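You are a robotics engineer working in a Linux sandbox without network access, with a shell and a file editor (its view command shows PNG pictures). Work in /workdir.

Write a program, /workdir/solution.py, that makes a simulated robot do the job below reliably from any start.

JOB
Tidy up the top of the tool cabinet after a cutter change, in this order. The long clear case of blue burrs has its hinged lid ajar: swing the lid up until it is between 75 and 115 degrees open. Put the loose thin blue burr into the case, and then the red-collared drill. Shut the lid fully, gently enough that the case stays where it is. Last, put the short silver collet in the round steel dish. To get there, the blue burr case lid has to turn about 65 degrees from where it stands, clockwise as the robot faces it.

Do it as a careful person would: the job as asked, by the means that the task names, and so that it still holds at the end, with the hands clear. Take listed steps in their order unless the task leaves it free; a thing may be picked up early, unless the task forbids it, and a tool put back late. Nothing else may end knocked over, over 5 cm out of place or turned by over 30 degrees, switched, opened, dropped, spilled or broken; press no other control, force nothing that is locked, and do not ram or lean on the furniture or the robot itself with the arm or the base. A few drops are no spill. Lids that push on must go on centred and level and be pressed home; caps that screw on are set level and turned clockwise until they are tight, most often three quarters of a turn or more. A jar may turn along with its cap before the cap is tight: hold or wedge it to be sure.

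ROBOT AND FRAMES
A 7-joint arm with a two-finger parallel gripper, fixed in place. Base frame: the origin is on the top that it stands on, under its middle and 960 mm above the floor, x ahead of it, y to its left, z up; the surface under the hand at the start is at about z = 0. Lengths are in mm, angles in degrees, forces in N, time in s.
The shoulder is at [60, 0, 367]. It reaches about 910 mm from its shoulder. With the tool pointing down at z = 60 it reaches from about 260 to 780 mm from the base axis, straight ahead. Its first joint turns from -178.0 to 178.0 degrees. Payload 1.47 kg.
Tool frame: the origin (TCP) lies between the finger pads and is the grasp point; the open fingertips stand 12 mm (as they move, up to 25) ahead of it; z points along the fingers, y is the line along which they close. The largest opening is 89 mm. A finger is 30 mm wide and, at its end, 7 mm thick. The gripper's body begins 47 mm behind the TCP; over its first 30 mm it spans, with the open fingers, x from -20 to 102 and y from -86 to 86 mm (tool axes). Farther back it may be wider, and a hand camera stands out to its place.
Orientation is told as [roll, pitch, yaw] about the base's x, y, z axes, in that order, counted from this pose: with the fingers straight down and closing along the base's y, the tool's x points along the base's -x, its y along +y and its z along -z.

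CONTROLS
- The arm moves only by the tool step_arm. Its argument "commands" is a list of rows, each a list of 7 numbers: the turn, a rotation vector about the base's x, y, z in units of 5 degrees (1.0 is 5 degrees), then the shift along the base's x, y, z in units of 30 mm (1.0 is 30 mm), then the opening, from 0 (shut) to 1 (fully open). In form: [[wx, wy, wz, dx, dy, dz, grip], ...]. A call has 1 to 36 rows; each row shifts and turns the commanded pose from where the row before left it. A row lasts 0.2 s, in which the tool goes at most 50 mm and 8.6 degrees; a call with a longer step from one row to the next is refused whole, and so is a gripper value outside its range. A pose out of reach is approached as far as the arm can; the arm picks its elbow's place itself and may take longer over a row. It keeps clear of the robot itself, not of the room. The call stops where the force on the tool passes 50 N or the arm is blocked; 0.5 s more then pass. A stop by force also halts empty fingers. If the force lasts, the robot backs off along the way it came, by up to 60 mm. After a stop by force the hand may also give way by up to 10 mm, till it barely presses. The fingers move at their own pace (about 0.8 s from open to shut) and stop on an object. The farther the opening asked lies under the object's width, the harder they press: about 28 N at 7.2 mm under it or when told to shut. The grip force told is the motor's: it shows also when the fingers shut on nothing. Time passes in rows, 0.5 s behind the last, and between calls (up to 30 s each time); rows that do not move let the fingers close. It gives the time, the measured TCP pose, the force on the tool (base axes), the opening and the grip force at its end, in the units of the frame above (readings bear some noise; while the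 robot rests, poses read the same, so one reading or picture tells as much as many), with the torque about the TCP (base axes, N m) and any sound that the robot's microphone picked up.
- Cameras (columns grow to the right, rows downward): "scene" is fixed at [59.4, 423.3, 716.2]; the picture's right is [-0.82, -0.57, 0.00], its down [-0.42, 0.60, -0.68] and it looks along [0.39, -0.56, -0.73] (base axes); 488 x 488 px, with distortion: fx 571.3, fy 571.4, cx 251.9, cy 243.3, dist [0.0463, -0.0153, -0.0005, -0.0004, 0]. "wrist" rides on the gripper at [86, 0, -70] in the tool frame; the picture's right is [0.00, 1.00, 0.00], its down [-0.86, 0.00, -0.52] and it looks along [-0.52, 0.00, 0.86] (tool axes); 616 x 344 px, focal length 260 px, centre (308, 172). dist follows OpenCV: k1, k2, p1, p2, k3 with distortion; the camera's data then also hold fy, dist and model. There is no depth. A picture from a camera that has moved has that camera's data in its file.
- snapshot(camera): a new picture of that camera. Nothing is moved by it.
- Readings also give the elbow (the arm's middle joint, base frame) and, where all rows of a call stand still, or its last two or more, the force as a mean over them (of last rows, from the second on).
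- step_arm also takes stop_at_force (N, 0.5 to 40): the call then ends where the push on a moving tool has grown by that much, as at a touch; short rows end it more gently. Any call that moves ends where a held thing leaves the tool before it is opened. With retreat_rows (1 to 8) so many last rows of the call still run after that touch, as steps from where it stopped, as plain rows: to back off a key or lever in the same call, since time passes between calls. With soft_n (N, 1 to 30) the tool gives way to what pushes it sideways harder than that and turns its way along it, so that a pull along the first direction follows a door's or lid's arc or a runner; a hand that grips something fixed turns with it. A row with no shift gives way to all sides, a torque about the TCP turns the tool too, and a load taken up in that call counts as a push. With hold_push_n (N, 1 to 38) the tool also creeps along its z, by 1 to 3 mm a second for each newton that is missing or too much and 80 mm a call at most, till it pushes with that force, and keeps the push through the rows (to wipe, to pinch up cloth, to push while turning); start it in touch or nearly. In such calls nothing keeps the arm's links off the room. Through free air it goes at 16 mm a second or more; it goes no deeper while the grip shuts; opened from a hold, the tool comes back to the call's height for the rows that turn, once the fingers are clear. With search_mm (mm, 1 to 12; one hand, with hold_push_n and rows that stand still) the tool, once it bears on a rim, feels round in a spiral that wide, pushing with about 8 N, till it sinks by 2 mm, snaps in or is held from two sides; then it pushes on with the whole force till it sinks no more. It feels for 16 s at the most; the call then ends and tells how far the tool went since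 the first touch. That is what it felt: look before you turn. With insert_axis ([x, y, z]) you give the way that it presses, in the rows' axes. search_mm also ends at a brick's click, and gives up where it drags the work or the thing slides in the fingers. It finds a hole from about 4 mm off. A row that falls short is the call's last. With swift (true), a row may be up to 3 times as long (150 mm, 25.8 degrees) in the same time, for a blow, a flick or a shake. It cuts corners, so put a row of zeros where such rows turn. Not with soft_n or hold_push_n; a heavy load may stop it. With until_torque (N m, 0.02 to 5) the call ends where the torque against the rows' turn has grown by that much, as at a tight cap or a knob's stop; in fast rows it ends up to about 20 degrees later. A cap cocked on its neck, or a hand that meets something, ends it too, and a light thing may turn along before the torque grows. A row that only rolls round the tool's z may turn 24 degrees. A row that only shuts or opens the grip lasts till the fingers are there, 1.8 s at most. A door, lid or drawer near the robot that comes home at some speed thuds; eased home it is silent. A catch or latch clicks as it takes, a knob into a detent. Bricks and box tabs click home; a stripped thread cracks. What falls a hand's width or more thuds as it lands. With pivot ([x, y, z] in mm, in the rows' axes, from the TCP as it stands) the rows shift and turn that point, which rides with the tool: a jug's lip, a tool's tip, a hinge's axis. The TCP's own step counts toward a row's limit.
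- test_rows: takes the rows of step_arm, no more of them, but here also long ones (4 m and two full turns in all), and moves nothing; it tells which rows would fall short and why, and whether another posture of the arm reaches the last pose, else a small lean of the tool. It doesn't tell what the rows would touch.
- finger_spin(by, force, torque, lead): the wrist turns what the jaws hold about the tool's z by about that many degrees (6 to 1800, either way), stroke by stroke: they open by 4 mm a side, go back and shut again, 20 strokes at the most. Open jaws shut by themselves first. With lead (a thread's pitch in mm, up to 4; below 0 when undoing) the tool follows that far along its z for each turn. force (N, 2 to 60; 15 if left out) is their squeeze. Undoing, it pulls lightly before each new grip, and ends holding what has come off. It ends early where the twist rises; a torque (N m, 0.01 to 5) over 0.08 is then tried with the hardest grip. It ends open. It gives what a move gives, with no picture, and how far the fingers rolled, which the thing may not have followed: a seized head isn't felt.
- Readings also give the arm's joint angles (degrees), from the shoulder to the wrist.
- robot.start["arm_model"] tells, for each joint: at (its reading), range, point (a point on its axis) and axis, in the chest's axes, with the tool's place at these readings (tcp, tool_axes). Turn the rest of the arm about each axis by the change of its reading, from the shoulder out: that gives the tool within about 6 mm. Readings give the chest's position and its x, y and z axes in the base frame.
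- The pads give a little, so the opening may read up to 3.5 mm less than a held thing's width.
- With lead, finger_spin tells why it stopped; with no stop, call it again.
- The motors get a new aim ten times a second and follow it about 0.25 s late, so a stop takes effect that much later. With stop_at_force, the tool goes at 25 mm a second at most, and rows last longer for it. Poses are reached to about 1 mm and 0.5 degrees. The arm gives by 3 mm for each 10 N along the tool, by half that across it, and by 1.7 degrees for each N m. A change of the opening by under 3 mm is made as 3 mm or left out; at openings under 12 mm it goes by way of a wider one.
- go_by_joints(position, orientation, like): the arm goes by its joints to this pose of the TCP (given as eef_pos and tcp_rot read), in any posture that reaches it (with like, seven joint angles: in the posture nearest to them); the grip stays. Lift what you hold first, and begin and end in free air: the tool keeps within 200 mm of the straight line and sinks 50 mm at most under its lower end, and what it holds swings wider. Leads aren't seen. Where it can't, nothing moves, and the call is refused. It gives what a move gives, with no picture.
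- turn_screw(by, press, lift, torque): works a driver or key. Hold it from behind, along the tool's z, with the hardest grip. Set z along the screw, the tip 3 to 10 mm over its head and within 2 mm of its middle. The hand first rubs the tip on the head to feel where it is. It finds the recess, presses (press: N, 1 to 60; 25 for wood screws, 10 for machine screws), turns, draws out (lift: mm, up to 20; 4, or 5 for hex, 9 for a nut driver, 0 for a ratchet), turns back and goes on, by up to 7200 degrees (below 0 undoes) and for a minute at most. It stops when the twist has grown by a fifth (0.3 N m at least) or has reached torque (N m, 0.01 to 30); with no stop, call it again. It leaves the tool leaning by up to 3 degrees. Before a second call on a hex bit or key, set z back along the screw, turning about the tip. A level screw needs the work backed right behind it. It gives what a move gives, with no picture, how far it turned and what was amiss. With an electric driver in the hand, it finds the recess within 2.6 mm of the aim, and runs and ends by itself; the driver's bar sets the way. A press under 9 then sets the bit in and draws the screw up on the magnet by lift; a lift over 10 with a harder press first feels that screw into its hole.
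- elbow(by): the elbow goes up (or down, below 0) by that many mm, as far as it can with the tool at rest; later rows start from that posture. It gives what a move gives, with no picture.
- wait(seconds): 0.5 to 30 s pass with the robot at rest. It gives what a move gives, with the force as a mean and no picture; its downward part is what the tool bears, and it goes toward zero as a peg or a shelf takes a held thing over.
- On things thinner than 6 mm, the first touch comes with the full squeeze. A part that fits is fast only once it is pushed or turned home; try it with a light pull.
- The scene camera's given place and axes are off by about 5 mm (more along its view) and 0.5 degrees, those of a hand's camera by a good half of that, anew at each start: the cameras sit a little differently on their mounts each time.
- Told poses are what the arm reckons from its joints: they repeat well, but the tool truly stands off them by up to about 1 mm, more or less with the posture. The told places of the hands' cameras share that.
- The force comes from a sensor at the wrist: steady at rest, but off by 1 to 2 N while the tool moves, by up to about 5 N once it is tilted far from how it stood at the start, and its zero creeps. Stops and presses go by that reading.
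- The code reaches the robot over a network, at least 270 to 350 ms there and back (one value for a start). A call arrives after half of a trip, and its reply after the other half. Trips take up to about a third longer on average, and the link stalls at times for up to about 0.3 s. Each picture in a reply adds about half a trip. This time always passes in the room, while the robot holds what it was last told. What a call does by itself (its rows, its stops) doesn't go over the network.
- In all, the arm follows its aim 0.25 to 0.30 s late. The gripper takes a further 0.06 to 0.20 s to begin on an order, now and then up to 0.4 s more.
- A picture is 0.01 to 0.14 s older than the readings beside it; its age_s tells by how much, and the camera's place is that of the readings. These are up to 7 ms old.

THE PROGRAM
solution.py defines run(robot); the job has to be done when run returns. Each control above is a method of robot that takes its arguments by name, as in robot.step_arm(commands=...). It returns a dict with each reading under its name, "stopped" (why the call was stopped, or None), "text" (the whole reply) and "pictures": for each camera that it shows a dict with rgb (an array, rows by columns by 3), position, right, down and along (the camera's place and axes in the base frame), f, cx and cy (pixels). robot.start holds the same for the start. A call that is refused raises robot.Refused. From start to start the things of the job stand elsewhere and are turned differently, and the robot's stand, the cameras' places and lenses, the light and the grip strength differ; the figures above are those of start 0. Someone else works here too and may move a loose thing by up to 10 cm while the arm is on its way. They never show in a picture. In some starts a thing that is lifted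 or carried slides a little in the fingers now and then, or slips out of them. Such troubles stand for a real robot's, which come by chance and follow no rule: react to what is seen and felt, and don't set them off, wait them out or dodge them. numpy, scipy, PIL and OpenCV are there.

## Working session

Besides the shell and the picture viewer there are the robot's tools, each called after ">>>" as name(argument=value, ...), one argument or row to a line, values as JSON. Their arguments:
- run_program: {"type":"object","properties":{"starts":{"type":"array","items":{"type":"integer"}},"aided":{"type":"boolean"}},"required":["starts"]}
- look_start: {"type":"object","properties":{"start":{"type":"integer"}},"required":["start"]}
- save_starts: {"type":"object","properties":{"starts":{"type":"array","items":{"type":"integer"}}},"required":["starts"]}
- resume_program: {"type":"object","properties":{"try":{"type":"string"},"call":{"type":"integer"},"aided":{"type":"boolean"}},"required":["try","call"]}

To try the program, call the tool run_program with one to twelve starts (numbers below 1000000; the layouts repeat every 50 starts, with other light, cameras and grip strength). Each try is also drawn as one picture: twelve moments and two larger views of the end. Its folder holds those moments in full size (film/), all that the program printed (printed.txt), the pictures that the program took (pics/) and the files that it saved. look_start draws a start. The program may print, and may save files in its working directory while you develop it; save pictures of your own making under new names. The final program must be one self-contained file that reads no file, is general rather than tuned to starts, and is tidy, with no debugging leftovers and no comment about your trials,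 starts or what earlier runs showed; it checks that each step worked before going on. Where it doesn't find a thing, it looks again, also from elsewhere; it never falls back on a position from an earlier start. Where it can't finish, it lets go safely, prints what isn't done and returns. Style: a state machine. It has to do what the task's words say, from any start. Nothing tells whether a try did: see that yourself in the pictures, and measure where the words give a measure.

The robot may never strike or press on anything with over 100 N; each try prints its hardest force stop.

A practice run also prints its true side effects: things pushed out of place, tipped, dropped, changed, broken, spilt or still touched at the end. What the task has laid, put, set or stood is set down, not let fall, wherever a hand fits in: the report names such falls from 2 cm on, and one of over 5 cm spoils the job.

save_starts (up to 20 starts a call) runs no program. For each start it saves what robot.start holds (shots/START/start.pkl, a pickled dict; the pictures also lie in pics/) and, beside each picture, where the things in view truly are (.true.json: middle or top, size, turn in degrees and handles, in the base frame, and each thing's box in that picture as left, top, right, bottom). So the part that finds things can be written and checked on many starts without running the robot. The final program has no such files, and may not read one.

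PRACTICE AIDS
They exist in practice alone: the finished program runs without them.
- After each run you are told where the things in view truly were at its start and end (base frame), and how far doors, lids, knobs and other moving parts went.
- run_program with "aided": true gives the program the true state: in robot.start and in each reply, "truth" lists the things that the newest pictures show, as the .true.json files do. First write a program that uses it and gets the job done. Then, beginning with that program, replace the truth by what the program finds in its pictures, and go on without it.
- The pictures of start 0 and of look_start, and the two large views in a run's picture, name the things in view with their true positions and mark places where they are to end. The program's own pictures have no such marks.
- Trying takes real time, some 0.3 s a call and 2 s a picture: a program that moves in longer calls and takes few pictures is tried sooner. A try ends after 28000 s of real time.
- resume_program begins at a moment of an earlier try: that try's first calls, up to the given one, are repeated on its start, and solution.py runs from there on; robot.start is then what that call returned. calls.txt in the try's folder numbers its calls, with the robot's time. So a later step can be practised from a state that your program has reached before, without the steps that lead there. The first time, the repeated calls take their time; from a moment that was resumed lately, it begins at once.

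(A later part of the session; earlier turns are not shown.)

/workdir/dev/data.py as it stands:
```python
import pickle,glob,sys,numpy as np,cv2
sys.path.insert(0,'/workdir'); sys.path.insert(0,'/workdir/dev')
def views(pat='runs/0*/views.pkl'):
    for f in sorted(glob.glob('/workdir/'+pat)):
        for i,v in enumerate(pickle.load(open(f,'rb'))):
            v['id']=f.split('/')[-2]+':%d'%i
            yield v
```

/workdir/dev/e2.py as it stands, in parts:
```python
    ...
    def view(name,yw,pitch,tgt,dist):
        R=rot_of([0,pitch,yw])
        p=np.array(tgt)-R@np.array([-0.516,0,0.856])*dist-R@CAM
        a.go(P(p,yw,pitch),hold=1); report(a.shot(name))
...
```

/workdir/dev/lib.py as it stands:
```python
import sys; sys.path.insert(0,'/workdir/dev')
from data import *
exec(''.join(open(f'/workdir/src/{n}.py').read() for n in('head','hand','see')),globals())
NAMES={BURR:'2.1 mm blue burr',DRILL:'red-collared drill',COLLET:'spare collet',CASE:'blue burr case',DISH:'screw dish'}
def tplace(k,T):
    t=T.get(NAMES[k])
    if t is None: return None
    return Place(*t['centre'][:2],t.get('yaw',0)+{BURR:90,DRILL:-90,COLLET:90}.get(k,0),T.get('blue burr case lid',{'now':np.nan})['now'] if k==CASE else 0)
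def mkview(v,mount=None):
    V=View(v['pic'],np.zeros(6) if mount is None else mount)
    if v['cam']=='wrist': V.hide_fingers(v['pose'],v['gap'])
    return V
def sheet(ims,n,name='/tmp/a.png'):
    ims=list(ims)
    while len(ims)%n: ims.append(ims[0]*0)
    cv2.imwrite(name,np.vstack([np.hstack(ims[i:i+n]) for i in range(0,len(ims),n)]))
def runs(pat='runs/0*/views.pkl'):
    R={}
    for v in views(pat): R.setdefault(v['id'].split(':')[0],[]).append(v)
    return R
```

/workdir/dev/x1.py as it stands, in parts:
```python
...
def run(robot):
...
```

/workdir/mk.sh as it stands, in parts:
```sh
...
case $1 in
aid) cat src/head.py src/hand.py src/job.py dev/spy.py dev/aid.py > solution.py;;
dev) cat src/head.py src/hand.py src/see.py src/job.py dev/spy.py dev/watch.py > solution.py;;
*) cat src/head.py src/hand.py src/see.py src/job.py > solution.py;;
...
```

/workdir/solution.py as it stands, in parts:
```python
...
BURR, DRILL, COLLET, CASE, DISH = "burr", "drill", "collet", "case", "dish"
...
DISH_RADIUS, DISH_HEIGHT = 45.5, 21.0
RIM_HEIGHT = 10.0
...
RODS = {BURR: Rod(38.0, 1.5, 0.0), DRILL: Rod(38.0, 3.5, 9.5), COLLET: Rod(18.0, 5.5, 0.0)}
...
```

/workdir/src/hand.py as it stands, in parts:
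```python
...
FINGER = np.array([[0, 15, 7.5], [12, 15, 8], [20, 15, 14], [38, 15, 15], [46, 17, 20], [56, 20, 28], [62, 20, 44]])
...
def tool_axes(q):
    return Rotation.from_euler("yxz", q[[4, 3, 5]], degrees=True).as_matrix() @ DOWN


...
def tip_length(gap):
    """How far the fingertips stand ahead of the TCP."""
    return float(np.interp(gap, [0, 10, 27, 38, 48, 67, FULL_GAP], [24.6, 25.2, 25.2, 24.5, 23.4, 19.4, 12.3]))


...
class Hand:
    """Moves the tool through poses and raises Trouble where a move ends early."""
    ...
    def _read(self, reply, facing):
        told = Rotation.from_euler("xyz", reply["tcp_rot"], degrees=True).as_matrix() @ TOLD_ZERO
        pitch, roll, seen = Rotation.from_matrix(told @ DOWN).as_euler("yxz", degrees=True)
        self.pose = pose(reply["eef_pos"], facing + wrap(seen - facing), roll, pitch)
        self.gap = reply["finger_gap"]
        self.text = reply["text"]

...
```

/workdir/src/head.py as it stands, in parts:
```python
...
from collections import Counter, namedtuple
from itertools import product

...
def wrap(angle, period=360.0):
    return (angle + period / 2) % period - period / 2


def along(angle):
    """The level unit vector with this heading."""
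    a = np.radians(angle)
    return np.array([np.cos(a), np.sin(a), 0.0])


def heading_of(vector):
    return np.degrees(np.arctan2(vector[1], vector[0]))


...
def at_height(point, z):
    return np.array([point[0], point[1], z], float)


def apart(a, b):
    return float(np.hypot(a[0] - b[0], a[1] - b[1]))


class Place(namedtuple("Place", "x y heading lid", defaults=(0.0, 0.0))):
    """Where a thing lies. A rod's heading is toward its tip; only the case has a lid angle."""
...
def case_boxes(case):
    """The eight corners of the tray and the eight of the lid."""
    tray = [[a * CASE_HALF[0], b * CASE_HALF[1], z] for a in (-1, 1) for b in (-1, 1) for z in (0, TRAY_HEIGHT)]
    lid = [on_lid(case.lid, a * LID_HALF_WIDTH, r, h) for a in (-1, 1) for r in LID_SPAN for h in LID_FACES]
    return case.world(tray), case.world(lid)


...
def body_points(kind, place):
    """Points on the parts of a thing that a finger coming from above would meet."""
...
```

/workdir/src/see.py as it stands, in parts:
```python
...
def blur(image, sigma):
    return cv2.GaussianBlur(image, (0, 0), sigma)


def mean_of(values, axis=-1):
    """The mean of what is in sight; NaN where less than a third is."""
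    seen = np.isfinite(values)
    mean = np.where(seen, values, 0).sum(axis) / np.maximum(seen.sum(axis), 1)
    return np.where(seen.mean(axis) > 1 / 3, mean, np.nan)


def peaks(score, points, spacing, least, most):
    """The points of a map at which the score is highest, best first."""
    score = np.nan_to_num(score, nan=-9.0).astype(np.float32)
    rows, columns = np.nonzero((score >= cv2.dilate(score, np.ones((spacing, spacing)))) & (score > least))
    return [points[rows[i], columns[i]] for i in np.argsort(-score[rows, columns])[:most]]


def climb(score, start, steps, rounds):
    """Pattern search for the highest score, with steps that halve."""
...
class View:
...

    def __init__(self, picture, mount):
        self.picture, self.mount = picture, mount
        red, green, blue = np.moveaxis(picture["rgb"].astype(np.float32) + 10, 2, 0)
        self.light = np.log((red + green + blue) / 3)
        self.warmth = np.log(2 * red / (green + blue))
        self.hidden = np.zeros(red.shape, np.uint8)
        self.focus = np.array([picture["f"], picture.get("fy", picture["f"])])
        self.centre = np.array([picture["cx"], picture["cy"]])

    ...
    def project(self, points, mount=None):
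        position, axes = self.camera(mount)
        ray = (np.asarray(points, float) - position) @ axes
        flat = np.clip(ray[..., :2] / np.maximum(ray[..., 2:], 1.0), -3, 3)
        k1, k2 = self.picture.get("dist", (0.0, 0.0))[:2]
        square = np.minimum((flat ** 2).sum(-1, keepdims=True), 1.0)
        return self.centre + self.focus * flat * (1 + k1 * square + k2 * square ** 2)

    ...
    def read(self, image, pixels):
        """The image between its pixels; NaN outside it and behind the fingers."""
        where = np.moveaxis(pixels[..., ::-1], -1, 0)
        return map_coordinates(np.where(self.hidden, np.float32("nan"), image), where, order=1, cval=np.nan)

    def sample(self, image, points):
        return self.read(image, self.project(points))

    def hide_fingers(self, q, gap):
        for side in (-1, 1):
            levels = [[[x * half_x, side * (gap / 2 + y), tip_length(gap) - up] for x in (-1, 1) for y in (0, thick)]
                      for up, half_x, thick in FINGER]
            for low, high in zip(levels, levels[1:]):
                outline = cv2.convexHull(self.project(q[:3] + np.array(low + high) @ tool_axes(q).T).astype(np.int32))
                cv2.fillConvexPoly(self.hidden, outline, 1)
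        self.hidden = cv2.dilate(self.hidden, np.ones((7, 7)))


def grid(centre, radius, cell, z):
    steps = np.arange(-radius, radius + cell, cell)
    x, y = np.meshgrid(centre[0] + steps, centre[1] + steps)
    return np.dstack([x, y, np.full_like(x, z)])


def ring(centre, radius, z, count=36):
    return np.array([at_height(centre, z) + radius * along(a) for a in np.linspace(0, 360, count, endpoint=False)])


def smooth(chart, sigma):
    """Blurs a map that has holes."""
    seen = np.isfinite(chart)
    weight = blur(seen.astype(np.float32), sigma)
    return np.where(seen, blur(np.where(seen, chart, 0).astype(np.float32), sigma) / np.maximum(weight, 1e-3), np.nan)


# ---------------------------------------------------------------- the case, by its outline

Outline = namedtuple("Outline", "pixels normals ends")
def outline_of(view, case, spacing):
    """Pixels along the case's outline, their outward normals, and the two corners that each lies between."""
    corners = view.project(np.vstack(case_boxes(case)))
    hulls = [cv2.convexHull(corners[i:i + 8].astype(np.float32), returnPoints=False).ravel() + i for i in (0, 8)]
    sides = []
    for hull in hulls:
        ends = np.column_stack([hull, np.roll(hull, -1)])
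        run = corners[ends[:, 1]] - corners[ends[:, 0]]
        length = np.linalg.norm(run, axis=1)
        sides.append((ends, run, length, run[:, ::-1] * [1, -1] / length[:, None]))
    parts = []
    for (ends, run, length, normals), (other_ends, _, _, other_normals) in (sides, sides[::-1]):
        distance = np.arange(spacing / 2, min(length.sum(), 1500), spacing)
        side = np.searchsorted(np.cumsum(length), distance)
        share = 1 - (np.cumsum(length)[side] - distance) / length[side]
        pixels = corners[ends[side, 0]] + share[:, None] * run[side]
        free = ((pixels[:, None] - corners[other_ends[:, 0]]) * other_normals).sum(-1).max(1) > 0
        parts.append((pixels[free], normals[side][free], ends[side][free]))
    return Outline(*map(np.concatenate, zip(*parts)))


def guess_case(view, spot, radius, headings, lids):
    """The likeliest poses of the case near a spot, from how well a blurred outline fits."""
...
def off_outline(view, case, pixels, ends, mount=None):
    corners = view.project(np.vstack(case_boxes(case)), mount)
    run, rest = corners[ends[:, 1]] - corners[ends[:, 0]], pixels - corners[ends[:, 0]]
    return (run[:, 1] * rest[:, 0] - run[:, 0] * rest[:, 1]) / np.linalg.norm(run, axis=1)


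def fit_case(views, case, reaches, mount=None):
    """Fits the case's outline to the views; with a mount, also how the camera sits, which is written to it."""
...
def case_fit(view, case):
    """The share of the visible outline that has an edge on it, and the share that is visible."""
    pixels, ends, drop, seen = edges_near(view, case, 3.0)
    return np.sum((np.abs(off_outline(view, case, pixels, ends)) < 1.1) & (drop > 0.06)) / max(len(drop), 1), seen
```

```bash
cd /workdir; python3 - <<'E'
s=open('src/see.py').read()
s=s.replace("        sides.append((ends, run, length, run[:, ::-1] * [1, -1] / length[:, None]))","        sides.append((ends, run, length, run[:, ::-1] * [1, -1] / length[:, None]))")
s=s.replace("length = np.linalg.norm(run, axis=1)\n","length = np.linalg.norm(run, axis=1) + 1e-6\n")
s=s.replace("/ np.linalg.norm(run, axis=1)\n","/ (np.linalg.norm(run, axis=1) + 1e-6)\n")
s=s.replace('''# ---------------------------------------------------------------- the case, by its outline
''','''def around(chart, cells, count):
    """For each of so many directions, the map as it is that many cells away."""
    for angle in np.linspace(0, 360, count, endpoint=False):
        yield angle, np.roll(chart, -np.rint(cells * along(angle)[[1, 0]]).astype(int), (0, 1))


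def bareness(view, spot, radius):
    """The share of a ring round a spot that looks like the plain grey mat."""
    points = ring(spot, radius, 0.0)
    warmth, light = (view.sample(blur(image, 1.0), points) for image in (view.warmth, view.light))
    seen = np.isfinite(light)
    return np.mean((np.abs(warmth[seen] - view.grey) < 0.13) & (light[seen] < 5.2)) if seen.sum() > 8 else 0.0


# ---------------------------------------------------------------- the case, by its outline
''')
s=s.replace('''    def __init__(self, picture, mount):
        self.picture, self.mount = picture, mount
''','''    def __init__(self, picture, mount, grey):
        self.picture, self.mount, self.grey = picture, mount, grey
''')
s+='''

def case_spots(view, centre, radius):
    """Bright patches of about the case's size, those with a blue tinge first."""
    points = grid(centre, radius + 70, 3.0, 12.0)
    light, warmth = (view.sample(blur(image, 1.0), points) for image in (view.light, view.warmth))
    inside, outside = smooth(light, 4.0), smooth(light, 1.5)
    contrast = mean_of(np.array([np.tanh((inside - other) / 0.2) for _, other in around(outside, 22, 16)]), 0)
    tinge = np.tanh((smooth(warmth, 8.0) - smooth(warmth, 3.0)) / 0.03)
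    score = smooth(contrast + 0.25 * tinge, 2.0)
    return [spot for spot in peaks(score, points, 21, 0.4, 12) if apart(spot, centre) < radius]


def find_case(view, spot, radius, headings, lids):
    """The best fitting case near a spot, and how well it fits."""
    tried, fits = [], []
    for _, guess in guess_case(view, spot, radius, headings, lids)[:40]:
        if len(tried) < 5 and all(abs(wrap(guess.heading - t.heading)) > 25 or abs(guess.lid - t.lid) > 20 for t in tried):
            tried.append(guess)
            case = fit_case([view], guess, (5, 3, 2, 2))
            share, seen = case_fit(view, case)
            fits.append((share * min(1.0, seen / 0.6) * (-8 < case.lid < 185), case))
    return max(fits)


# ---------------------------------------------------------------- burr and drill, by their collars

Look = namedtuple("Look", "warm collar shank flutes")
LOOKS = {BURR: Look(-1.0, (-1.3, 3.7), (-17.0, -4.0), (6.0, 17.0)), DRILL: Look(1.0, (5.2, 13.8), (-17.0, 2.0), None)}


class RodFit:
    """Scores poses [x, y, heading] of a rod, with x and y those of its collar."""

    def __init__(self, view, kind, z):
        self.view, self.look, self.z = view, LOOKS[kind], z
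        self.middle = np.mean(self.look.collar)
        self.tint = blur(view.warmth * self.look.warm, 0.7)
        self.light = blur(view.light, 0.6)

    def lines(self, image, poses, span, offsets):
        """The image along lines beside the rod's axis: poses by offsets by places along the span."""
        s, t = np.meshgrid(np.linspace(*span, 7) - self.middle, offsets)
        x, y, angle = (column[:, None, None] for column in np.atleast_2d(poses).T)
        c, n = np.cos(np.radians(angle)), np.sin(np.radians(angle))
        return self.view.sample(image, np.stack([x + s * c - t * n, y + s * n + t * c, 0 * x + 0 * s + self.z], -1))

    def collar(self, poses):
        rear, front = self.look.collar
        core = mean_of(self.lines(self.tint, poses, (rear + 0.3, front - 0.3), (-2.2, -1.1, 0, 1.1, 2.2)).mean(1))
        beside = mean_of(self.lines(self.tint, poses, (rear - 2, front + 2), (-6.0, 6.0)))
        behind = mean_of(self.lines(self.tint, poses, (rear - 7, rear - 3), (-1.5, 1.5)).mean(1))
        return core, np.fmax(np.fmax(*beside.T), behind)

    def ridge(self, image, poses, span):
        left, middle, right = np.moveaxis(self.lines(image, poses, span, (-3.3, 0.0, 3.3)), 1, 0)
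        return middle - (left + right) / 2, np.abs(left - right) / 2

    def shank(self, poses):
        height, step = self.ridge(self.light, poses, self.look.shank)
        return np.nan_to_num(mean_of(np.tanh(((height if self.look.warm > 0 else np.abs(height)) - step) / 0.5)))

    def flutes(self, poses):
        if self.look.flutes is None:
            return 0.0
        height, step = self.ridge(self.tint, poses, self.look.flutes)
        return np.nan_to_num(mean_of(height - step))

    def score(self, poses):
        return 2 * self.collar(poses)[0] + self.flutes(poses) + 0.5 * self.shank(poses)

    def fit(self, spot, headings):
        """The rod with its collar near a spot, how much its colour stands out, and how much its shaft does."""
        poses = np.array([[spot[0] + dx, spot[1] + dy, heading]
                          for dx in (-1.5, 0, 1.5) for dy in (-1.5, 0, 1.5) for heading in headings])
        best = climb(self.score, poses[np.nan_to_num(self.score(poses), nan=-9.0).argmax()], [0.7, 0.7, 3.0], 3)
        core, surround = self.collar(best)
        place = Place(*(at_height(best, 0) - self.middle * along(best[2]))[:2], best[2])
        return place, float(np.nan_to_num(core - surround)[0]), float((self.shank(best) + self.flutes(best))[0])


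def rod_candidates(view, kind, centre, radius):
    """Rods of this kind near a spot, each with a measure of how clearly it shows."""
    fitter = RodFit(view, kind, RODS[kind].radius)
    points = grid(centre, radius + 25, 1.0 if radius < 200 else 1.6, fitter.z)
    tint = view.sample(fitter.tint, points)
    cell = points[0, 1, 0] - points[0, 0, 0]
    core, wide = smooth(tint, 1.5 / cell), smooth(tint, 2.0 / cell)
    beside = np.sort(np.nan_to_num([other for _, other in around(wide, 11 / cell, 12)], nan=-9.0), 0)[-3]
    for spot in peaks(core - np.maximum(beside, view.grey * fitter.look.warm), points, 9, 0.08, 25):
        place, colour, shaft = fitter.fit(spot, range(0, 360, 8))
        if colour > 0.1 and shaft > 0.05 and apart(place, centre) < radius:
            yield min(colour, 0.6) + min(shaft, 0.4), place


# ---------------------------------------------------------------- collet, dish and rim


def oddness(view, points, width):
    """How far the light stands out from the median over so many cells round it."""
    light = view.sample(blur(view.light, 0.6), points)
    filled = np.where(np.isfinite(light), light, np.nan_to_num(mean_of(light.ravel()), nan=4.0))
    median = cv2.medianBlur(np.clip((filled - 2.2) * 70, 0, 255).astype(np.uint8), width) / 70 + 2.2
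    return light - median


def collet_candidates(view, centre, radius):
    """Small grey blobs that stand alone, each with a measure of how clearly it shows."""
    cell = 1.0 if radius < 200 else 1.6
    points = grid(centre, radius + 30, cell, RODS[COLLET].radius)
    odd = oddness(view, points, int(14 / cell) * 2 + 1)
    odd = np.minimum(np.maximum(odd, -0.5 * odd), 0.5)
    beside = np.sort(np.nan_to_num([other for _, other in around(smooth(odd, 1.5 / cell), 19 / cell, 16)]), 0)[-5]
    score = smooth(odd, 3.5 / cell) - 1.5 * beside
    for spot in peaks(score, points, 15, 0.02, 25):
        close = np.linalg.norm(points - spot, axis=2) < 14
        weight = np.nan_to_num(np.clip(odd[close] - 0.06, 0, 0.12))
        if weight.sum() * cell ** 2 < 2 or apart(spot, centre) > radius:
            continue
        middle = np.average(points[close], 0, weight)
        spread, axes = np.linalg.eigh(np.cov(points[close][:, :2].T, aweights=weight))
        colour = np.abs(mean_of(view.sample(view.warmth, ring(middle, 2.5, middle[2], 8))) - view.grey)
        if spread[0] > 1.8 and colour < 0.16:
            yield float(np.nanmax(score[close])), Place(middle[0], middle[1], heading_of(axes[:, 1]))


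def dish_candidates(view, centre, radius):
    """Circles of the size of the dish's rim, each with the share of it that shows an edge."""
    cell = 1.5 if radius < 200 else 2.0
    points = grid(centre, radius + 55, cell, DISH_HEIGHT)
    down, right = np.gradient(smooth(view.sample(blur(view.light, 0.6), points), 0.7))
    votes = []
    for (angle, dx), (_, dy) in zip(*(around(slope, DISH_RADIUS / cell, 48) for slope in (right, down))):
        c, s = along(angle)[:2]
        votes.append(np.tanh((np.abs(dx * c + dy * s) - 2 * np.abs(dy * c - dx * s)) / 0.04))
    votes = np.array(votes)
    score = mean_of(votes, 0) * np.minimum(np.isfinite(votes).mean(0) / 0.7, 1)
    for spot in peaks(score, points, 21, 0.1, 6):
        if apart(spot, centre) < radius:
            yield float(score[(points == spot).all(2)][0]), Place(spot[0], spot[1])


def rim_near(view, rod):
    """Points of the cabinet's blue rim near a rod."""
    points = grid(rod, 90, 1.5, 0.0)
    warmth = blur(view.warmth, 1.0)
    blue = np.all([view.sample(warmth, points + [0, 0, z]) < view.grey - 0.13 for z in (1.0, RIM_HEIGHT - 1)], 0)
    local = np.abs(rod.local(points))
    blue &= (local[..., 0] > 22) | (local[..., 1] > 5)
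    _, labels, stats, _ = cv2.connectedComponentsWithStats(cv2.morphologyEx(np.uint8(blue), cv2.MORPH_OPEN, np.ones((2, 2))))
    long = np.flatnonzero(np.hypot(*stats[:, 2:4].T) > 30)[1:]
    return points[np.isin(labels, long)] + [0, 0, RIM_HEIGHT]
'''
open('src/see.py','w').write(s)
s=open('dev/lib.py').read()
s=s.replace("def mkview(v,mount=None):","def mkview(v,mount=None,grey=0):").replace("else mount)","else mount,grey)")
s+='''
import json,os
def shots(ids=None):
    for i in ids or sorted(map(int,os.listdir('/workdir/shots'))):
        S=pickle.load(open(f'/workdir/shots/{i}/start.pkl','rb')); T={}
        for c in('wrist','scene'):
            T[c]={t['name']:t for t in json.load(open(f'/workdir/shots/{i}/pics/000_{c}.true.json'))['things']}
        A={**T['wrist'],**T['scene']}
        h=Hand.__new__(Hand); h._read(S,0)
        for c in('scene','wrist'): yield dict(id=f'{i}{c[0]}',pic=S['pictures'][c],truth=T[c],all=A,pose=h.pose,gap=h.gap,cam=c,uses=[])
def grey_of(V,c): return float(np.nanmedian(V.sample(blur(V.warmth,1),np.vstack([ring(c,r,0) for r in(70,85)]))))
'''
open('dev/lib.py','w').write(s)
E
cd dev; cat > u.py <<'E'
from lib import *
import time
for v in shots():
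    if v['cam']!='scene': continue
    A=v['all']; V=mkview(v); c=tplace(CASE,A); V.grey=grey_of(V,c); t0=time.time()
    ctr=np.array([300,0,0]); R=560
    line=f"{v['id']} g{V.grey:.2f} "
    sp=case_spots(V,ctr,R); line+='case#'+str([i for i,s in enumerate(sp) if apart(s,c)<30])+'/%d '%len(sp)
    for k,C in((BURR,rod_candidates(V,BURR,ctr,R)),(DRILL,rod_candidates(V,DRILL,ctr,R)),(COLLET,collet_candidates(V,ctr,R)),(DISH,dish_candidates(V,ctr,R))):
        t=tplace(k,A); C=[(s,p,bareness(V,p,60 if k==DISH else 26)) for s,p in C if k==DISH or apart(p,c)>40]
        good=[(round(s,2),round(b,1)) for s,p,b in C if t is not None and apart(p,t)<22]
        bad=sorted([(round(s,2),round(b,1)) for s,p,b in C if (t is None or apart(p,t)>=22) and b>.4 and (k!=COLLET or all(tplace(o,A) is None or apart(p,tplace(o,A))>r for o,r in((BURR,30),(DRILL,30),(DISH,55),(CASE,55))))])[::-1][:1]
        line+=f"| {k}{'' if NAMES[k] in v['truth'] else '(hid)'} {good} {bad or ''} "
    print(line.replace('np.float64',''),'%.1f'%(time.time()-t0))
E
python3 u.py
```

```text
0s g-0.03 case#[0]/10 | burr [(0.88, (1.0))] [(0.51, (0.6))] | drill [(0.98, (1.0))]  | collet [] [(0.34, (0.8))] | dish [(0.99, (0.9))] [(0.29, (0.5))]  2.4
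1s g-0.05 case#[0]/10 | burr [(0.96, (1.0))] [(0.51, (0.8))] | drill [(0.84, (1.0))]  | collet [(0.33, (1.0))] [(0.33, (0.7))] | dish [(1.0, (1.0))] [(0.37, (1.0))]  2.1
2s g0.06 case#[1]/9 | burr [(0.9, (1.0))] [(0.37, (0.6))] | drill [(0.9, (1.0))]  | collet [] [(0.45, (0.8))] | dish [(0.98, (1.0))] [(0.31, (1.0))]  2.4
3s g-0.06 case#[1]/11 | burr [(0.75, (1.0))] [(0.5, (0.8))] | drill [(0.84, (1.0))]  | collet [] [(0.36, (1.0))] | dish [(0.87, (0.8))] [(0.34, (0.9))]  2.3
4s g0.04 case#[0]/7 | burr [(0.75, (1.0))]  | drill [(0.62, (1.0))]  | collet [(0.28, (1.0))] [(0.43, (0.7))] | dish [(0.95, (1.0))] [(0.31, (0.7))]  2.1
5s g0.05 case#[0]/10 | burr [(0.68, (1.0))]  | drill [(0.57, (1.0))]  | collet [] [(0.36, (1.0))] | dish [(0.97, (1.0))] [(0.5, (0.7))]  2.3
6s g0.03 case#[1]/10 | burr [(0.86, (1.0))] [(0.51, (0.8))] | drill [(0.94, (1.0))]  | collet [] [(0.44, (0.7))] | dish [(0.96, (0.9))] [(0.38, (0.8))]  2.1
7s g0.05 case#[1]/11 | burr [(0.96, (1.0))]  | drill [(0.89, (1.0))]  | collet [(0.25, (1.0))] [(0.49, (1.0))] | dish [(1.0, (1.0))] [(0.38, (1.0))]  2.2
8s g0.05 case#[0]/11 | burr [(0.63, (1.0))]  | drill [(0.65, (1.0))]  | collet [(0.33, (1.0))] [(0.39, (1.0))] | dish [(0.9, (0.9))] [(0.54, (0.5))]  2.3
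9s g0.11 case#[0]/10 | burr [(0.75, (1.0))]  | drill [(0.78, (1.0))]  | collet [] [(0.44, (1.0))] | dish [(1.0, (0.8))] [(0.51, (0.6))]  2.3
10s g0.05 case#[0]/10 | burr [(0.87, (1.0))] [(0.51, (0.8))] | drill [(0.8, (1.0))]  | collet [(0.28, (1.0))] [(0.42, (1.0))] | dish [(1.0, (1.0))] [(0.45, (0.8))]  2.5
11s g-0.00 case#[0]/11 | burr [(0.77, (1.0))]  | drill [(0.75, (1.0))]  | collet [(0.29, (1.0))] [(0.43, (1.0))] | dish [(0.98, (1.0))] [(0.27, (0.7))]  2.5
12s g0.03 case#[0]/9 | burr [(0.86, (1.0))] [(0.52, (0.8))] | drill [(0.81, (1.0))]  | collet [(0.24, (1.0))] [(0.34, (0.6))] | dish [(1.0, (0.8))]   2.4
13s g0.04 case#[0]/9 | burr [(0.82, (1.0))] [(0.5, (0.7))] | drill [(0.67, (1.0))]  | collet [] [(0.38, (1.0))] | dish [(0.91, (0.9))] [(0.31, (1.0))]  2.5
14s g0.07 case#[0]/12 | burr [(1.0, (1.0))]  | drill [(1.0, (1.0))]  | collet [] [(0.43, (0.6))] | dish [(0.99, (0.8))] [(0.24, (0.6))]  2.4
15s g0.02 case#[0]/9 | burr [(0.82, (0.9))]  | drill [(0.64, (1.0))]  | collet [] [(0.36, (1.0))] | dish [(0.99, (1.0))] [(0.31, (0.5))]  2.4
16s g0.05 case#[0]/10 | burr [(0.98, (1.0))]  | drill [(1.0, (1.0))]  | collet [] [(0.29, (1.0))] | dish [(1.0, (1.0))] [(0.33, (1.0))]  2.4
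17s g0.12 case#[1]/11 | burr [(0.98, (1.0))] [(0.45, (0.8))] | drill [(0.8, (1.0))]  | collet [(0.29, (1.0))] [(0.38, (1.0))] | dish [(0.99, (1.0))] [(0.41, (0.8))]  2.3
18s g0.09 case#[0]/9 | burr [(0.8, (1.0))]  | drill [(0.77, (1.0))]  | collet [] [(0.39, (0.5))] | dish [(0.89, (1.0))] [(0.32, (1.0))]  2.2
19s g0.01 case#[0]/8 | burr [(0.84, (1.0))]  | drill [(0.75, (1.0))]  | collet [(0.3, (1.0))] [(0.41, (0.7))] | dish [(0.97, (0.9))] [(0.25, (1.0))]  1.8
20s g0.05 case#[0]/8 | burr [(1.0, (1.0))]  | drill [(0.9, (1.0))]  | collet [(0.23, (1.0))] [(0.3, (0.9))] | dish [(1.0, (0.7))] [(0.3, (0.6))]  2.0
21s g-0.02 case#[1]/10 | burr [(0.93, (1.0))] [(0.54, (0.5))] | drill [(0.94, (1.0))]  | collet [] [(0.32, (1.0))] | dish [(1.0, (0.9))] [(0.29, (0.6))]  2.1
22s g0.12 case#[1]/12 | burr [(0.86, (1.0))]  | drill [(0.84, (1.0))]  | collet [(0.34, (1.0))] [(0.49, (0.8))] | dish [(0.95, (0.9))] [(0.39, (0.8))]  2.2
23s g0.05 case#[0]/9 | burr [(0.7, (1.0))]  | drill [(0.79, (1.0))]  | collet [] [(0.43, (1.0))] | dish [(0.9, (0.9))] [(0.35, (0.9))]  2.1
24s g0.06 case#[0]/10 | burr [(0.88, (1.0))] [(0.61, (1.0))] | drill [(0.82, (1.0))]  | collet [(0.29, (1.0))] [(0.4, (0.6))] | dish [(0.99, (0.8))] [(0.32, (0.9))]  2.2
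25s g0.06 case#[1]/12 | burr [(0.89, (1.0))] [(0.43, (0.9))] | drill [(0.82, (1.0))]  | collet [] [(0.34, (0.9))] | dish [(1.0, (1.0))] [(0.31, (1.0))]  2.2
26s g0.03 case#[0]/9 | burr [(1.0, (1.0))] [(0.51, (0.5))] | drill [(0.88, (1.0))]  | collet [] [(0.41, (1.0))] | dish [(0.99, (0.8))] [(0.33, (0.4))]  2.1
27s g0.05 case#[0]/11 | burr [(0.91, (1.0))]  | drill [(0.83, (1.0))]  | collet [(0.2, (1.0))] [(0.44, (0.5))] | dish [(1.0, (1.0))] [(0.25, (0.4))]  2.1
28s g0.01 case#[0]/9 | burr [(0.79, (1.0))] [(0.53, (0.4))] | drill [(0.74, (1.0))]  | collet [(0.33, (1.0))] [(0.34, (1.0))] | dish [(0.98, (1.0))] [(0.58, (0.9))]  2.1
29s g0.05 case#[0]/10 | burr [(0.98, (1.0))] [(0.51, (0.5))] | drill [(0.89, (1.0))]  | collet [(0.29, (1.0))] [(0.41, (0.6))] | dish [(1.0, (1.0))] [(0.36, (0.6))]  2.2
30s g0.04 case#[0]/9 | burr [(0.87, (1.0))] [(0.57, (0.8))] | drill [(0.79, (1.0))]  | collet [(0.29, (1.0))] [(0.4, (0.7))] | dish [(1.0, (1.0))] [(0.31, (1.0))]  2.2
31s g0.07 case#[0]/11 | burr [(0.92, (1.0))] [(0.25, (0.9))] | drill [(0.76, (1.0))]  | collet [(0.28, (1.0))] [(0.38, (1.0))] | dish [(1.0, (0.8))] [(0.35, (0.6))]  2.2
32s g-0.06 case#[0]/11 | burr [(0.97, (1.0))]  | drill [(0.94, (1.0))]  | collet [] [(0.44, (0.9))] | dish [(0.99, (1.0))] [(0.34, (0.8))]  2.2
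33s g0.12 case#[0]/10 | burr [(0.86, (1.0))]  | drill [(0.72, (1.0))]  | collet [(0.32, (1.0))] [(0.49, (0.9))] | dish [(1.0, (0.9))] [(0.35, (0.5))]  2.2
34s g0.05 case#[0]/9 | burr [(0.76, (1.0))]  | drill [(0.77, (1.0))]  | collet [(0.3, (1.0))] [(0.32, (1.0))] | dish [(0.99, (0.8))] [(0.25, (1.0))]  2.0
35s g-0.08 case#[0]/9 | burr [(0.74, (1.0))] [(0.51, (0.6))] | drill [(0.8, (1.0))]  | collet [(0.29, (1.0))] [(0.42, (1.0))] | dish [(1.0, (1.0))] [(0.31, (0.5))]  2.2
36s g0.07 case#[1]/9 | burr [(0.95, (1.0))]  | drill [(1.0, (1.0))]  | collet [(0.26, (1.0))] [(0.46, (0.8))] | dish [(0.99, (1.0))] [(0.37, (0.8))]  2.2
37s g0.03 case#[0]/10 | burr [(0.84, (1.0))]  | drill [(0.73, (1.0))]  | collet [(0.33, (1.0)), (0.22, (1.0))] [(0.43, (0.5))] | dish [(1.0, (0.8))] [(0.26, (0.9))]  2.1
38s g0.09 case#[0]/9 | burr [(1.0, (1.0))]  | drill [(0.9, (1.0))]  | collet [] [(0.41, (1.0))] | dish [(1.0, (0.9))] [(0.25, (0.6))]  2.2
39s g0.03 case#[0]/12 | burr [(0.81, (1.0))] [(0.52, (0.8))] | drill [(0.77, (1.0))]  | collet [] [(0.36, (1.0))] | dish [(1.0, (1.0))] [(0.37, (0.9))]  2.2
```

```bash
cd /workdir/dev; cat > u.py <<'E'
from lib import *
out=[]
for v in shots([0,3,9,13,23,26]):
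    if v['cam']!='scene': continue
    A=v['all']; V=mkview(v); c=tplace(CASE,A); V.grey=grey_of(V,c)
    im=cv2.resize(v['pic']['rgb'][...,::-1],None,fx=1.1,fy=1.1)
    for s,p in collet_candidates(V,np.array([300,0,0]),560):
        u=(V.project(at_height(p,5))*1.1).astype(int); cv2.circle(im,u,9,(0,0,255) if bareness(V,p,26)>.4 else (255,0,0),1)
    u=(V.project(at_height(tplace(COLLET,A),5))*1.1).astype(int); cv2.circle(im,u,16,(0,255,0),1)
    out.append(im)
sheet(out,3)
E
python3 u.py
```

```text
(no output)
```

View /tmp/a.png

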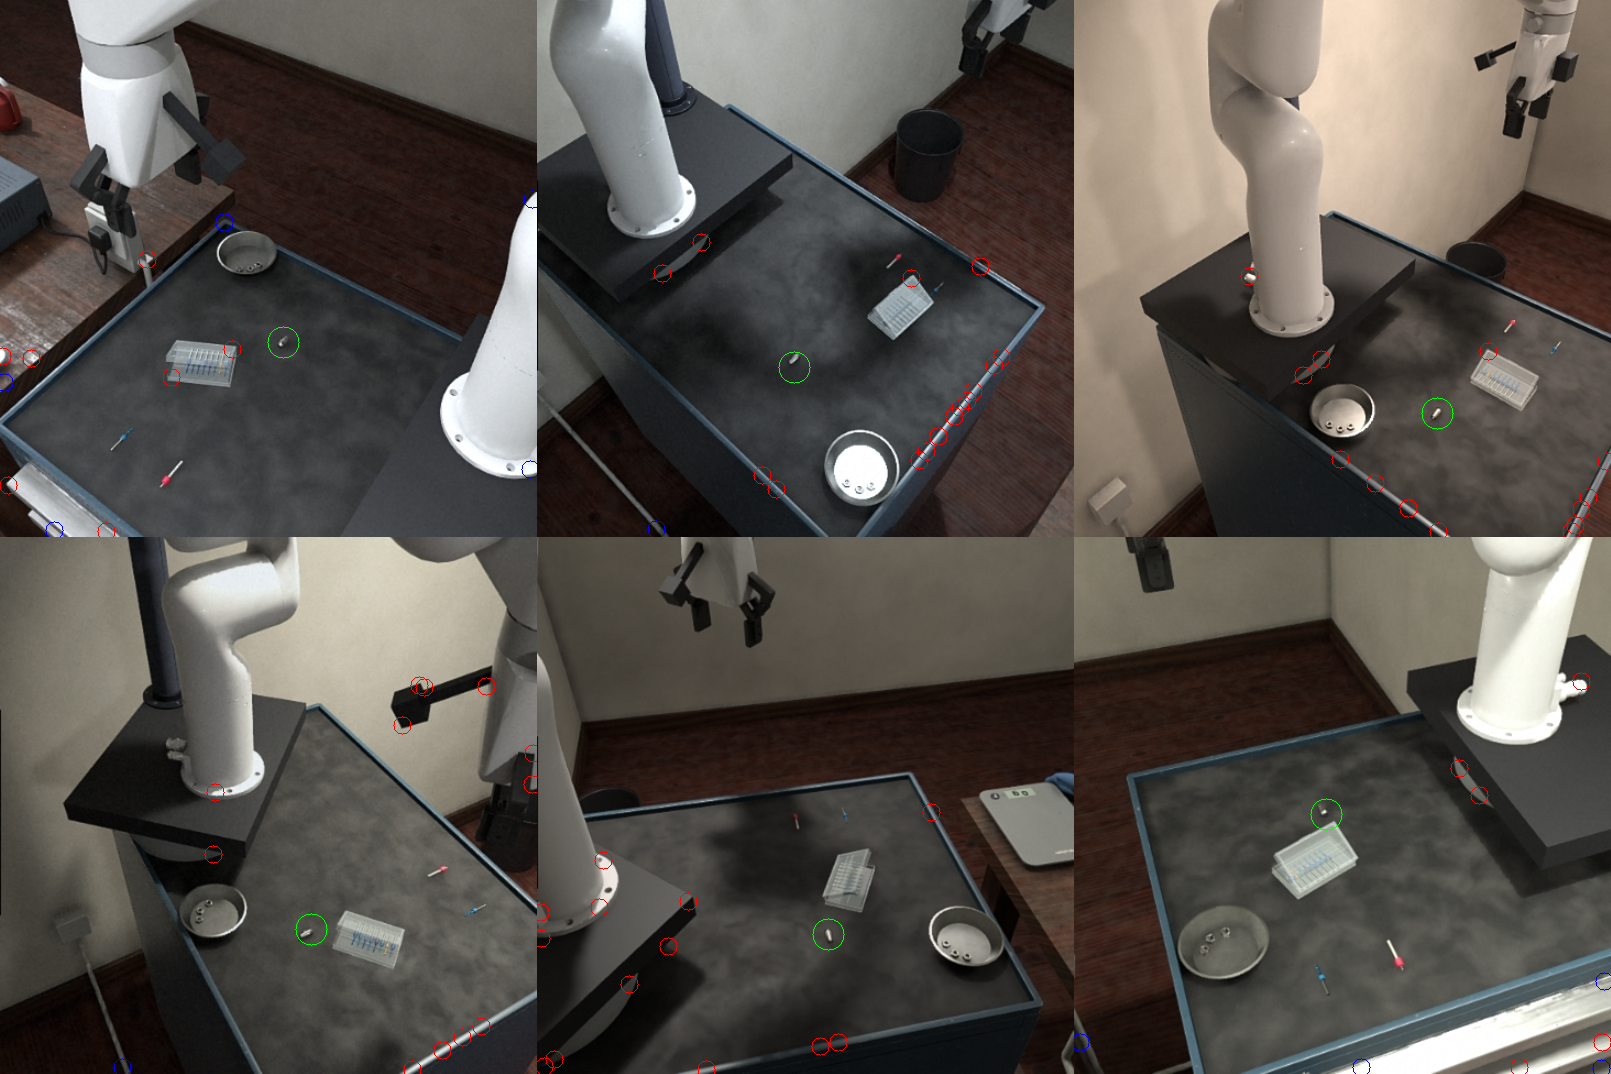

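```bash
cd /workdir; python3 - <<'E'
s=open('src/see.py').read()
s=s.replace('''    def hide_fingers(self, q, gap):
        for side in (-1, 1):
            levels = [[[x * half_x, side * (gap / 2 + y), tip_length(gap) - up] for x in (-1, 1) for y in (0, thick)]
                      for up, half_x, thick in FINGER]
            for low, high in zip(levels, levels[1:]):
                outline = cv2.convexHull(self.project(q[:3] + np.array(low + high) @ tool_axes(q).T).astype(np.int32))
                cv2.fillConvexPoly(self.hidden, outline, 1)
        self.hidden = cv2.dilate(self.hidden, np.ones((7, 7)))
''','''    def without(self, bodies, margin=3):
        """The same view with convex bodies, each given by points, blanked out."""
        mask = np.zeros_like(self.hidden)
        for points in bodies:
            cv2.fillConvexPoly(mask, cv2.convexHull(np.rint(self.project(points)).astype(np.int32)), 1)
        other = copy(self)
        other.hidden = self.hidden | cv2.dilate(mask, np.ones((2 * margin + 1, 2 * margin + 1)))
        return other


def finger_bodies(q, gap):
    for side in (-1, 1):
        levels = [[[x * half_x, side * (gap / 2 + y), tip_length(gap) - up] for x in (-1, 1) for y in (0, thick)]
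                  for up, half_x, thick in FINGER]
        for low, high in zip(levels, levels[1:]):
            yield q[:3] + np.array(low + high) @ tool_axes(q).T


def bodies_of(kind, place):
    if kind == CASE:
        return list(case_boxes(place))
    points = body_points(kind, place)
    return [np.vstack([points, points * [1, 1, 0]])]
''')
a=s.index('def collet_candidates'); b=s.index('def dish_candidates')
s=s[:a]+'''def collet_candidates(view, centre, radius):
    """Small grey blobs that stand alone, each with a measure of how clearly it shows."""
    cell = 1.0 if radius < 200 else 1.6
    points = grid(centre, radius + 30, cell, RODS[COLLET].radius)
    odd = oddness(view, points, int(14 / cell) * 2 + 1)
    odd = np.minimum(np.maximum(odd, -0.5 * odd), 0.5)
    beside = np.nan_to_num([other for _, other in around(smooth(odd, 2.0 / cell), 19 / cell, 32)]).max(0)
    score = smooth(odd, 3.0 / cell) - 1.2 * beside
    for spot in peaks(score, points, 15, 0.0, 25):
        close = np.linalg.norm(points - spot, axis=2) < 14
        weight = np.nan_to_num(np.clip(odd[close] - 0.06, 0, 0.12))
        if weight.sum() * cell ** 2 < 2 or apart(spot, centre) > radius:
            continue
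        middle = np.average(points[close], 0, weight)
        spread, axes = np.linalg.eigh(np.cov(points[close][:, :2].T, aweights=weight))
        colour = np.abs(mean_of(view.sample(view.warmth, ring(middle, 2.5, middle[2], 8))) - view.grey)
        if spread[0] > 1.8 and colour < 0.16:
            in_sight = np.isfinite(odd[close]).mean()
            yield float(np.nanmax(score[close]) * in_sight ** 2), Place(middle[0], middle[1], heading_of(axes[:, 1]))


'''+s[b:]
open('src/see.py','w').write(s)
s=open('src/head.py').read()
s=s.replace("from itertools","from copy import copy\nfrom itertools")
open('src/head.py','w').write(s)
s=open('dev/lib.py').read()
s=s.replace("V.hide_fingers(v['pose'],v['gap'])","V=V.without(finger_bodies(v['pose'],v['gap']))")
open('dev/lib.py','w').write(s)
E
cd dev; cat > u.py <<'E'
from lib import *
for v in shots():
    A=v['all']; V=mkview(v); c=tplace(CASE,A); V.grey=grey_of(V,c)
    if v['cam']!='scene': continue
    ctr=np.array([300,0,0]); R=560
    W=V.without([b for k in(CASE,DISH,BURR,DRILL) for b in bodies_of(k,tplace(k,A))],8)
    t=tplace(COLLET,A); C=[(round(s,2),p,round(float(bareness(W,p,26)),1)) for s,p in collet_candidates(W,ctr,R)]
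    print(v['id'],[(s,b) for s,p,b in C if apart(p,t)<22],[(s,b,int(p.x),int(p.y)) for s,p,b in C if apart(p,t)>22 and b>.5 and s>.03][:3])
E
python3 u.py
```

```text
0s [(0.27, 1.0)] [(0.07, 0.8, 652, 223), (0.04, 1.0, 146, 161), (0.13, 0.6, 751, -181)]
1s [(0.32, 1.0)] [(0.18, 1.0, 9, -185), (0.13, 0.8, -135, 213), (0.11, 1.0, 12, 194)]
2s [(0.16, 1.0)] [(0.1, 0.8, -190, 184), (0.36, 1.0, 93, -36), (0.34, 0.8, -67, -247)]
3s [(0.29, 1.0)] [(0.27, 1.0, 85, 209), (0.27, 1.0, 87, 49), (0.24, 1.0, 87, -30)]
4s [(0.3, 1.0)] [(0.39, 0.9, 218, 194), (0.09, 1.0, -116, 130), (0.13, 0.6, 201, 292)]
5s [(0.3, 1.0)] [(0.31, 1.0, 89, -66), (0.28, 1.0, 90, 65), (0.27, 1.0, 91, 191)]
6s [(0.22, 1.0)] [(0.1, 0.7, 111, -41), (0.04, 1.0, 367, 238), (0.11, 0.7, 364, 382)]
7s [(0.26, 1.0)] [(0.06, 0.8, 438, 396), (0.09, 1.0, 68, -56), (0.09, 1.0, 118, 212)]
8s [(0.35, 1.0)] [(0.33, 1.0, -197, 91), (0.33, 1.0, 77, 70), (0.12, 0.6, 337, 425)]
9s [(0.27, 1.0)] [(0.4, 1.0, -139, 83), (0.21, 1.0, -169, -101), (0.18, 0.9, -159, 108)]
10s [(0.3, 1.0)] [(0.16, 1.0, 6, -123), (0.31, 1.0, 96, -68), (0.3, 1.0, 97, 62)]
11s [(0.32, 1.0)] [(0.14, 1.0, -238, -38), (0.08, 1.0, 65, -263), (0.08, 0.8, -121, -123)]
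12s [(0.23, 1.0)] [(0.27, 1.0, 64, 84), (0.25, 1.0, 64, 198), (0.22, 1.0, 52, -150)]
13s [(0.31, 1.0)] [(0.35, 1.0, 298, 321), (0.32, 1.0, 63, -92), (0.23, 1.0, 345, 412)]
14s [(0.17, 1.0)] [(0.33, 0.6, 590, -336), (0.08, 1.0, 20, 159), (0.24, 1.0, 97, 110)]
15s [(0.29, 1.0)] [(0.35, 1.0, 93, 31), (0.34, 0.9, 178, 520), (0.3, 1.0, 171, 471)]
16s [(0.19, 1.0)] [(0.04, 1.0, 431, 234), (0.05, 1.0, 1, 151), (0.04, 0.8, 655, 85)]
17s [(0.31, 1.0)] [(0.31, 1.0, 108, -60), (0.3, 1.0, 106, 42), (0.27, 1.0, 105, 185)]
18s [(0.12, 1.0)] [(0.06, 1.0, 57, 176), (0.21, 1.0, -244, -104), (0.08, 1.0, 92, -142)]
19s [(0.29, 1.0)] [(0.31, 1.0, 51, 197), (0.29, 1.0, 94, -240), (0.26, 1.0, 52, 90)]
20s [(0.04, 1.0)] [(0.23, 0.7, 113, -210), (0.05, 1.0, -84, 131), (0.21, 1.0, 132, 123)]
21s [(0.18, 1.0)] [(0.05, 0.7, 272, 354), (0.13, 0.6, 672, 31), (0.09, 0.8, 630, 53)]
22s [(0.38, 1.0)] [(0.11, 0.7, 40, 14), (0.26, 1.0, 79, 280), (0.24, 1.0, 104, 185)]
23s [(0.29, 1.0)] [(0.36, 1.0, 48, -97), (0.33, 1.0, 114, -95), (0.28, 1.0, -56, -97)]
24s [(0.26, 1.0)] [(0.09, 0.6, 498, 349), (0.3, 1.0, -191, -223), (0.29, 1.0, 63, -76)]
25s [(0.12, 1.0)] [(0.07, 0.7, 266, 358), (0.19, 1.0, 20, 173), (0.18, 1.0, 47, 76)]
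26s [(0.13, 1.0)] [(0.31, 0.6, -42, -272), (0.29, 1.0, 69, 132), (0.16, 1.0, 68, -274)]
27s [(0.22, 1.0)] [(0.2, 1.0, 49, 203), (0.19, 1.0, 43, -170), (0.12, 1.0, 52, 104)]
28s [(0.34, 1.0)] [(0.31, 1.0, 67, 79), (0.21, 1.0, 25, 296), (0.17, 1.0, 67, 201)]
29s [(0.28, 1.0)] [(0.1, 0.6, 36, -24), (0.07, 1.0, 15, 155), (0.13, 0.8, 660, 65)]
30s [(0.31, 1.0)] [(0.33, 1.0, 82, 485), (0.31, 1.0, 100, 198), (0.06, 0.8, 120, -106)]
31s [(0.31, 1.0)] [(0.12, 1.0, 112, -341), (0.34, 1.0, 97, -54), (0.32, 1.0, 99, 59)]
32s [(0.24, 1.0)] [(0.34, 1.0, 87, -52), (0.32, 1.0, 89, 61), (0.07, 1.0, 114, 444)]
33s [(0.15, 1.0)] [(0.29, 0.9, 71, -112), (0.28, 1.0, 74, 73), (0.22, 1.0, 63, -157)]
34s [(0.32, 1.0)] [(0.31, 1.0, 82, -56), (0.28, 1.0, 80, 202), (0.26, 1.0, 83, 70)]
35s [(0.31, 1.0)] [(0.31, 1.0, -64, 67), (0.3, 1.0, 115, -85), (0.29, 0.6, 117, 300)]
36s [(0.27, 1.0)] [(0.1, 0.7, 108, -13), (0.05, 0.8, 183, 459), (0.18, 0.6, 591, 405)]
37s [(0.31, 1.0)] [(0.23, 0.9, 44, -90), (0.21, 1.0, 45, 90), (0.15, 1.0, 33, -184)]
38s [(0.2, 1.0)] [(0.16, 0.9, 593, 74), (0.04, 1.0, -24, 139), (0.04, 1.0, 313, 158)]
39s [(0.29, 1.0)] [(0.19, 0.9, -123, 296), (0.17, 0.6, 167, 525), (0.04, 1.0, -148, 43)]/workdir/dev/lib.py:31: RuntimeWarning: All-NaN slice encountered
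  def grey_of(V,c): return float(np.nanmedian(V.sample(blur(V.warmth,1),np.vstack([ring(c,r,0) for r in(70,85)]))))
```

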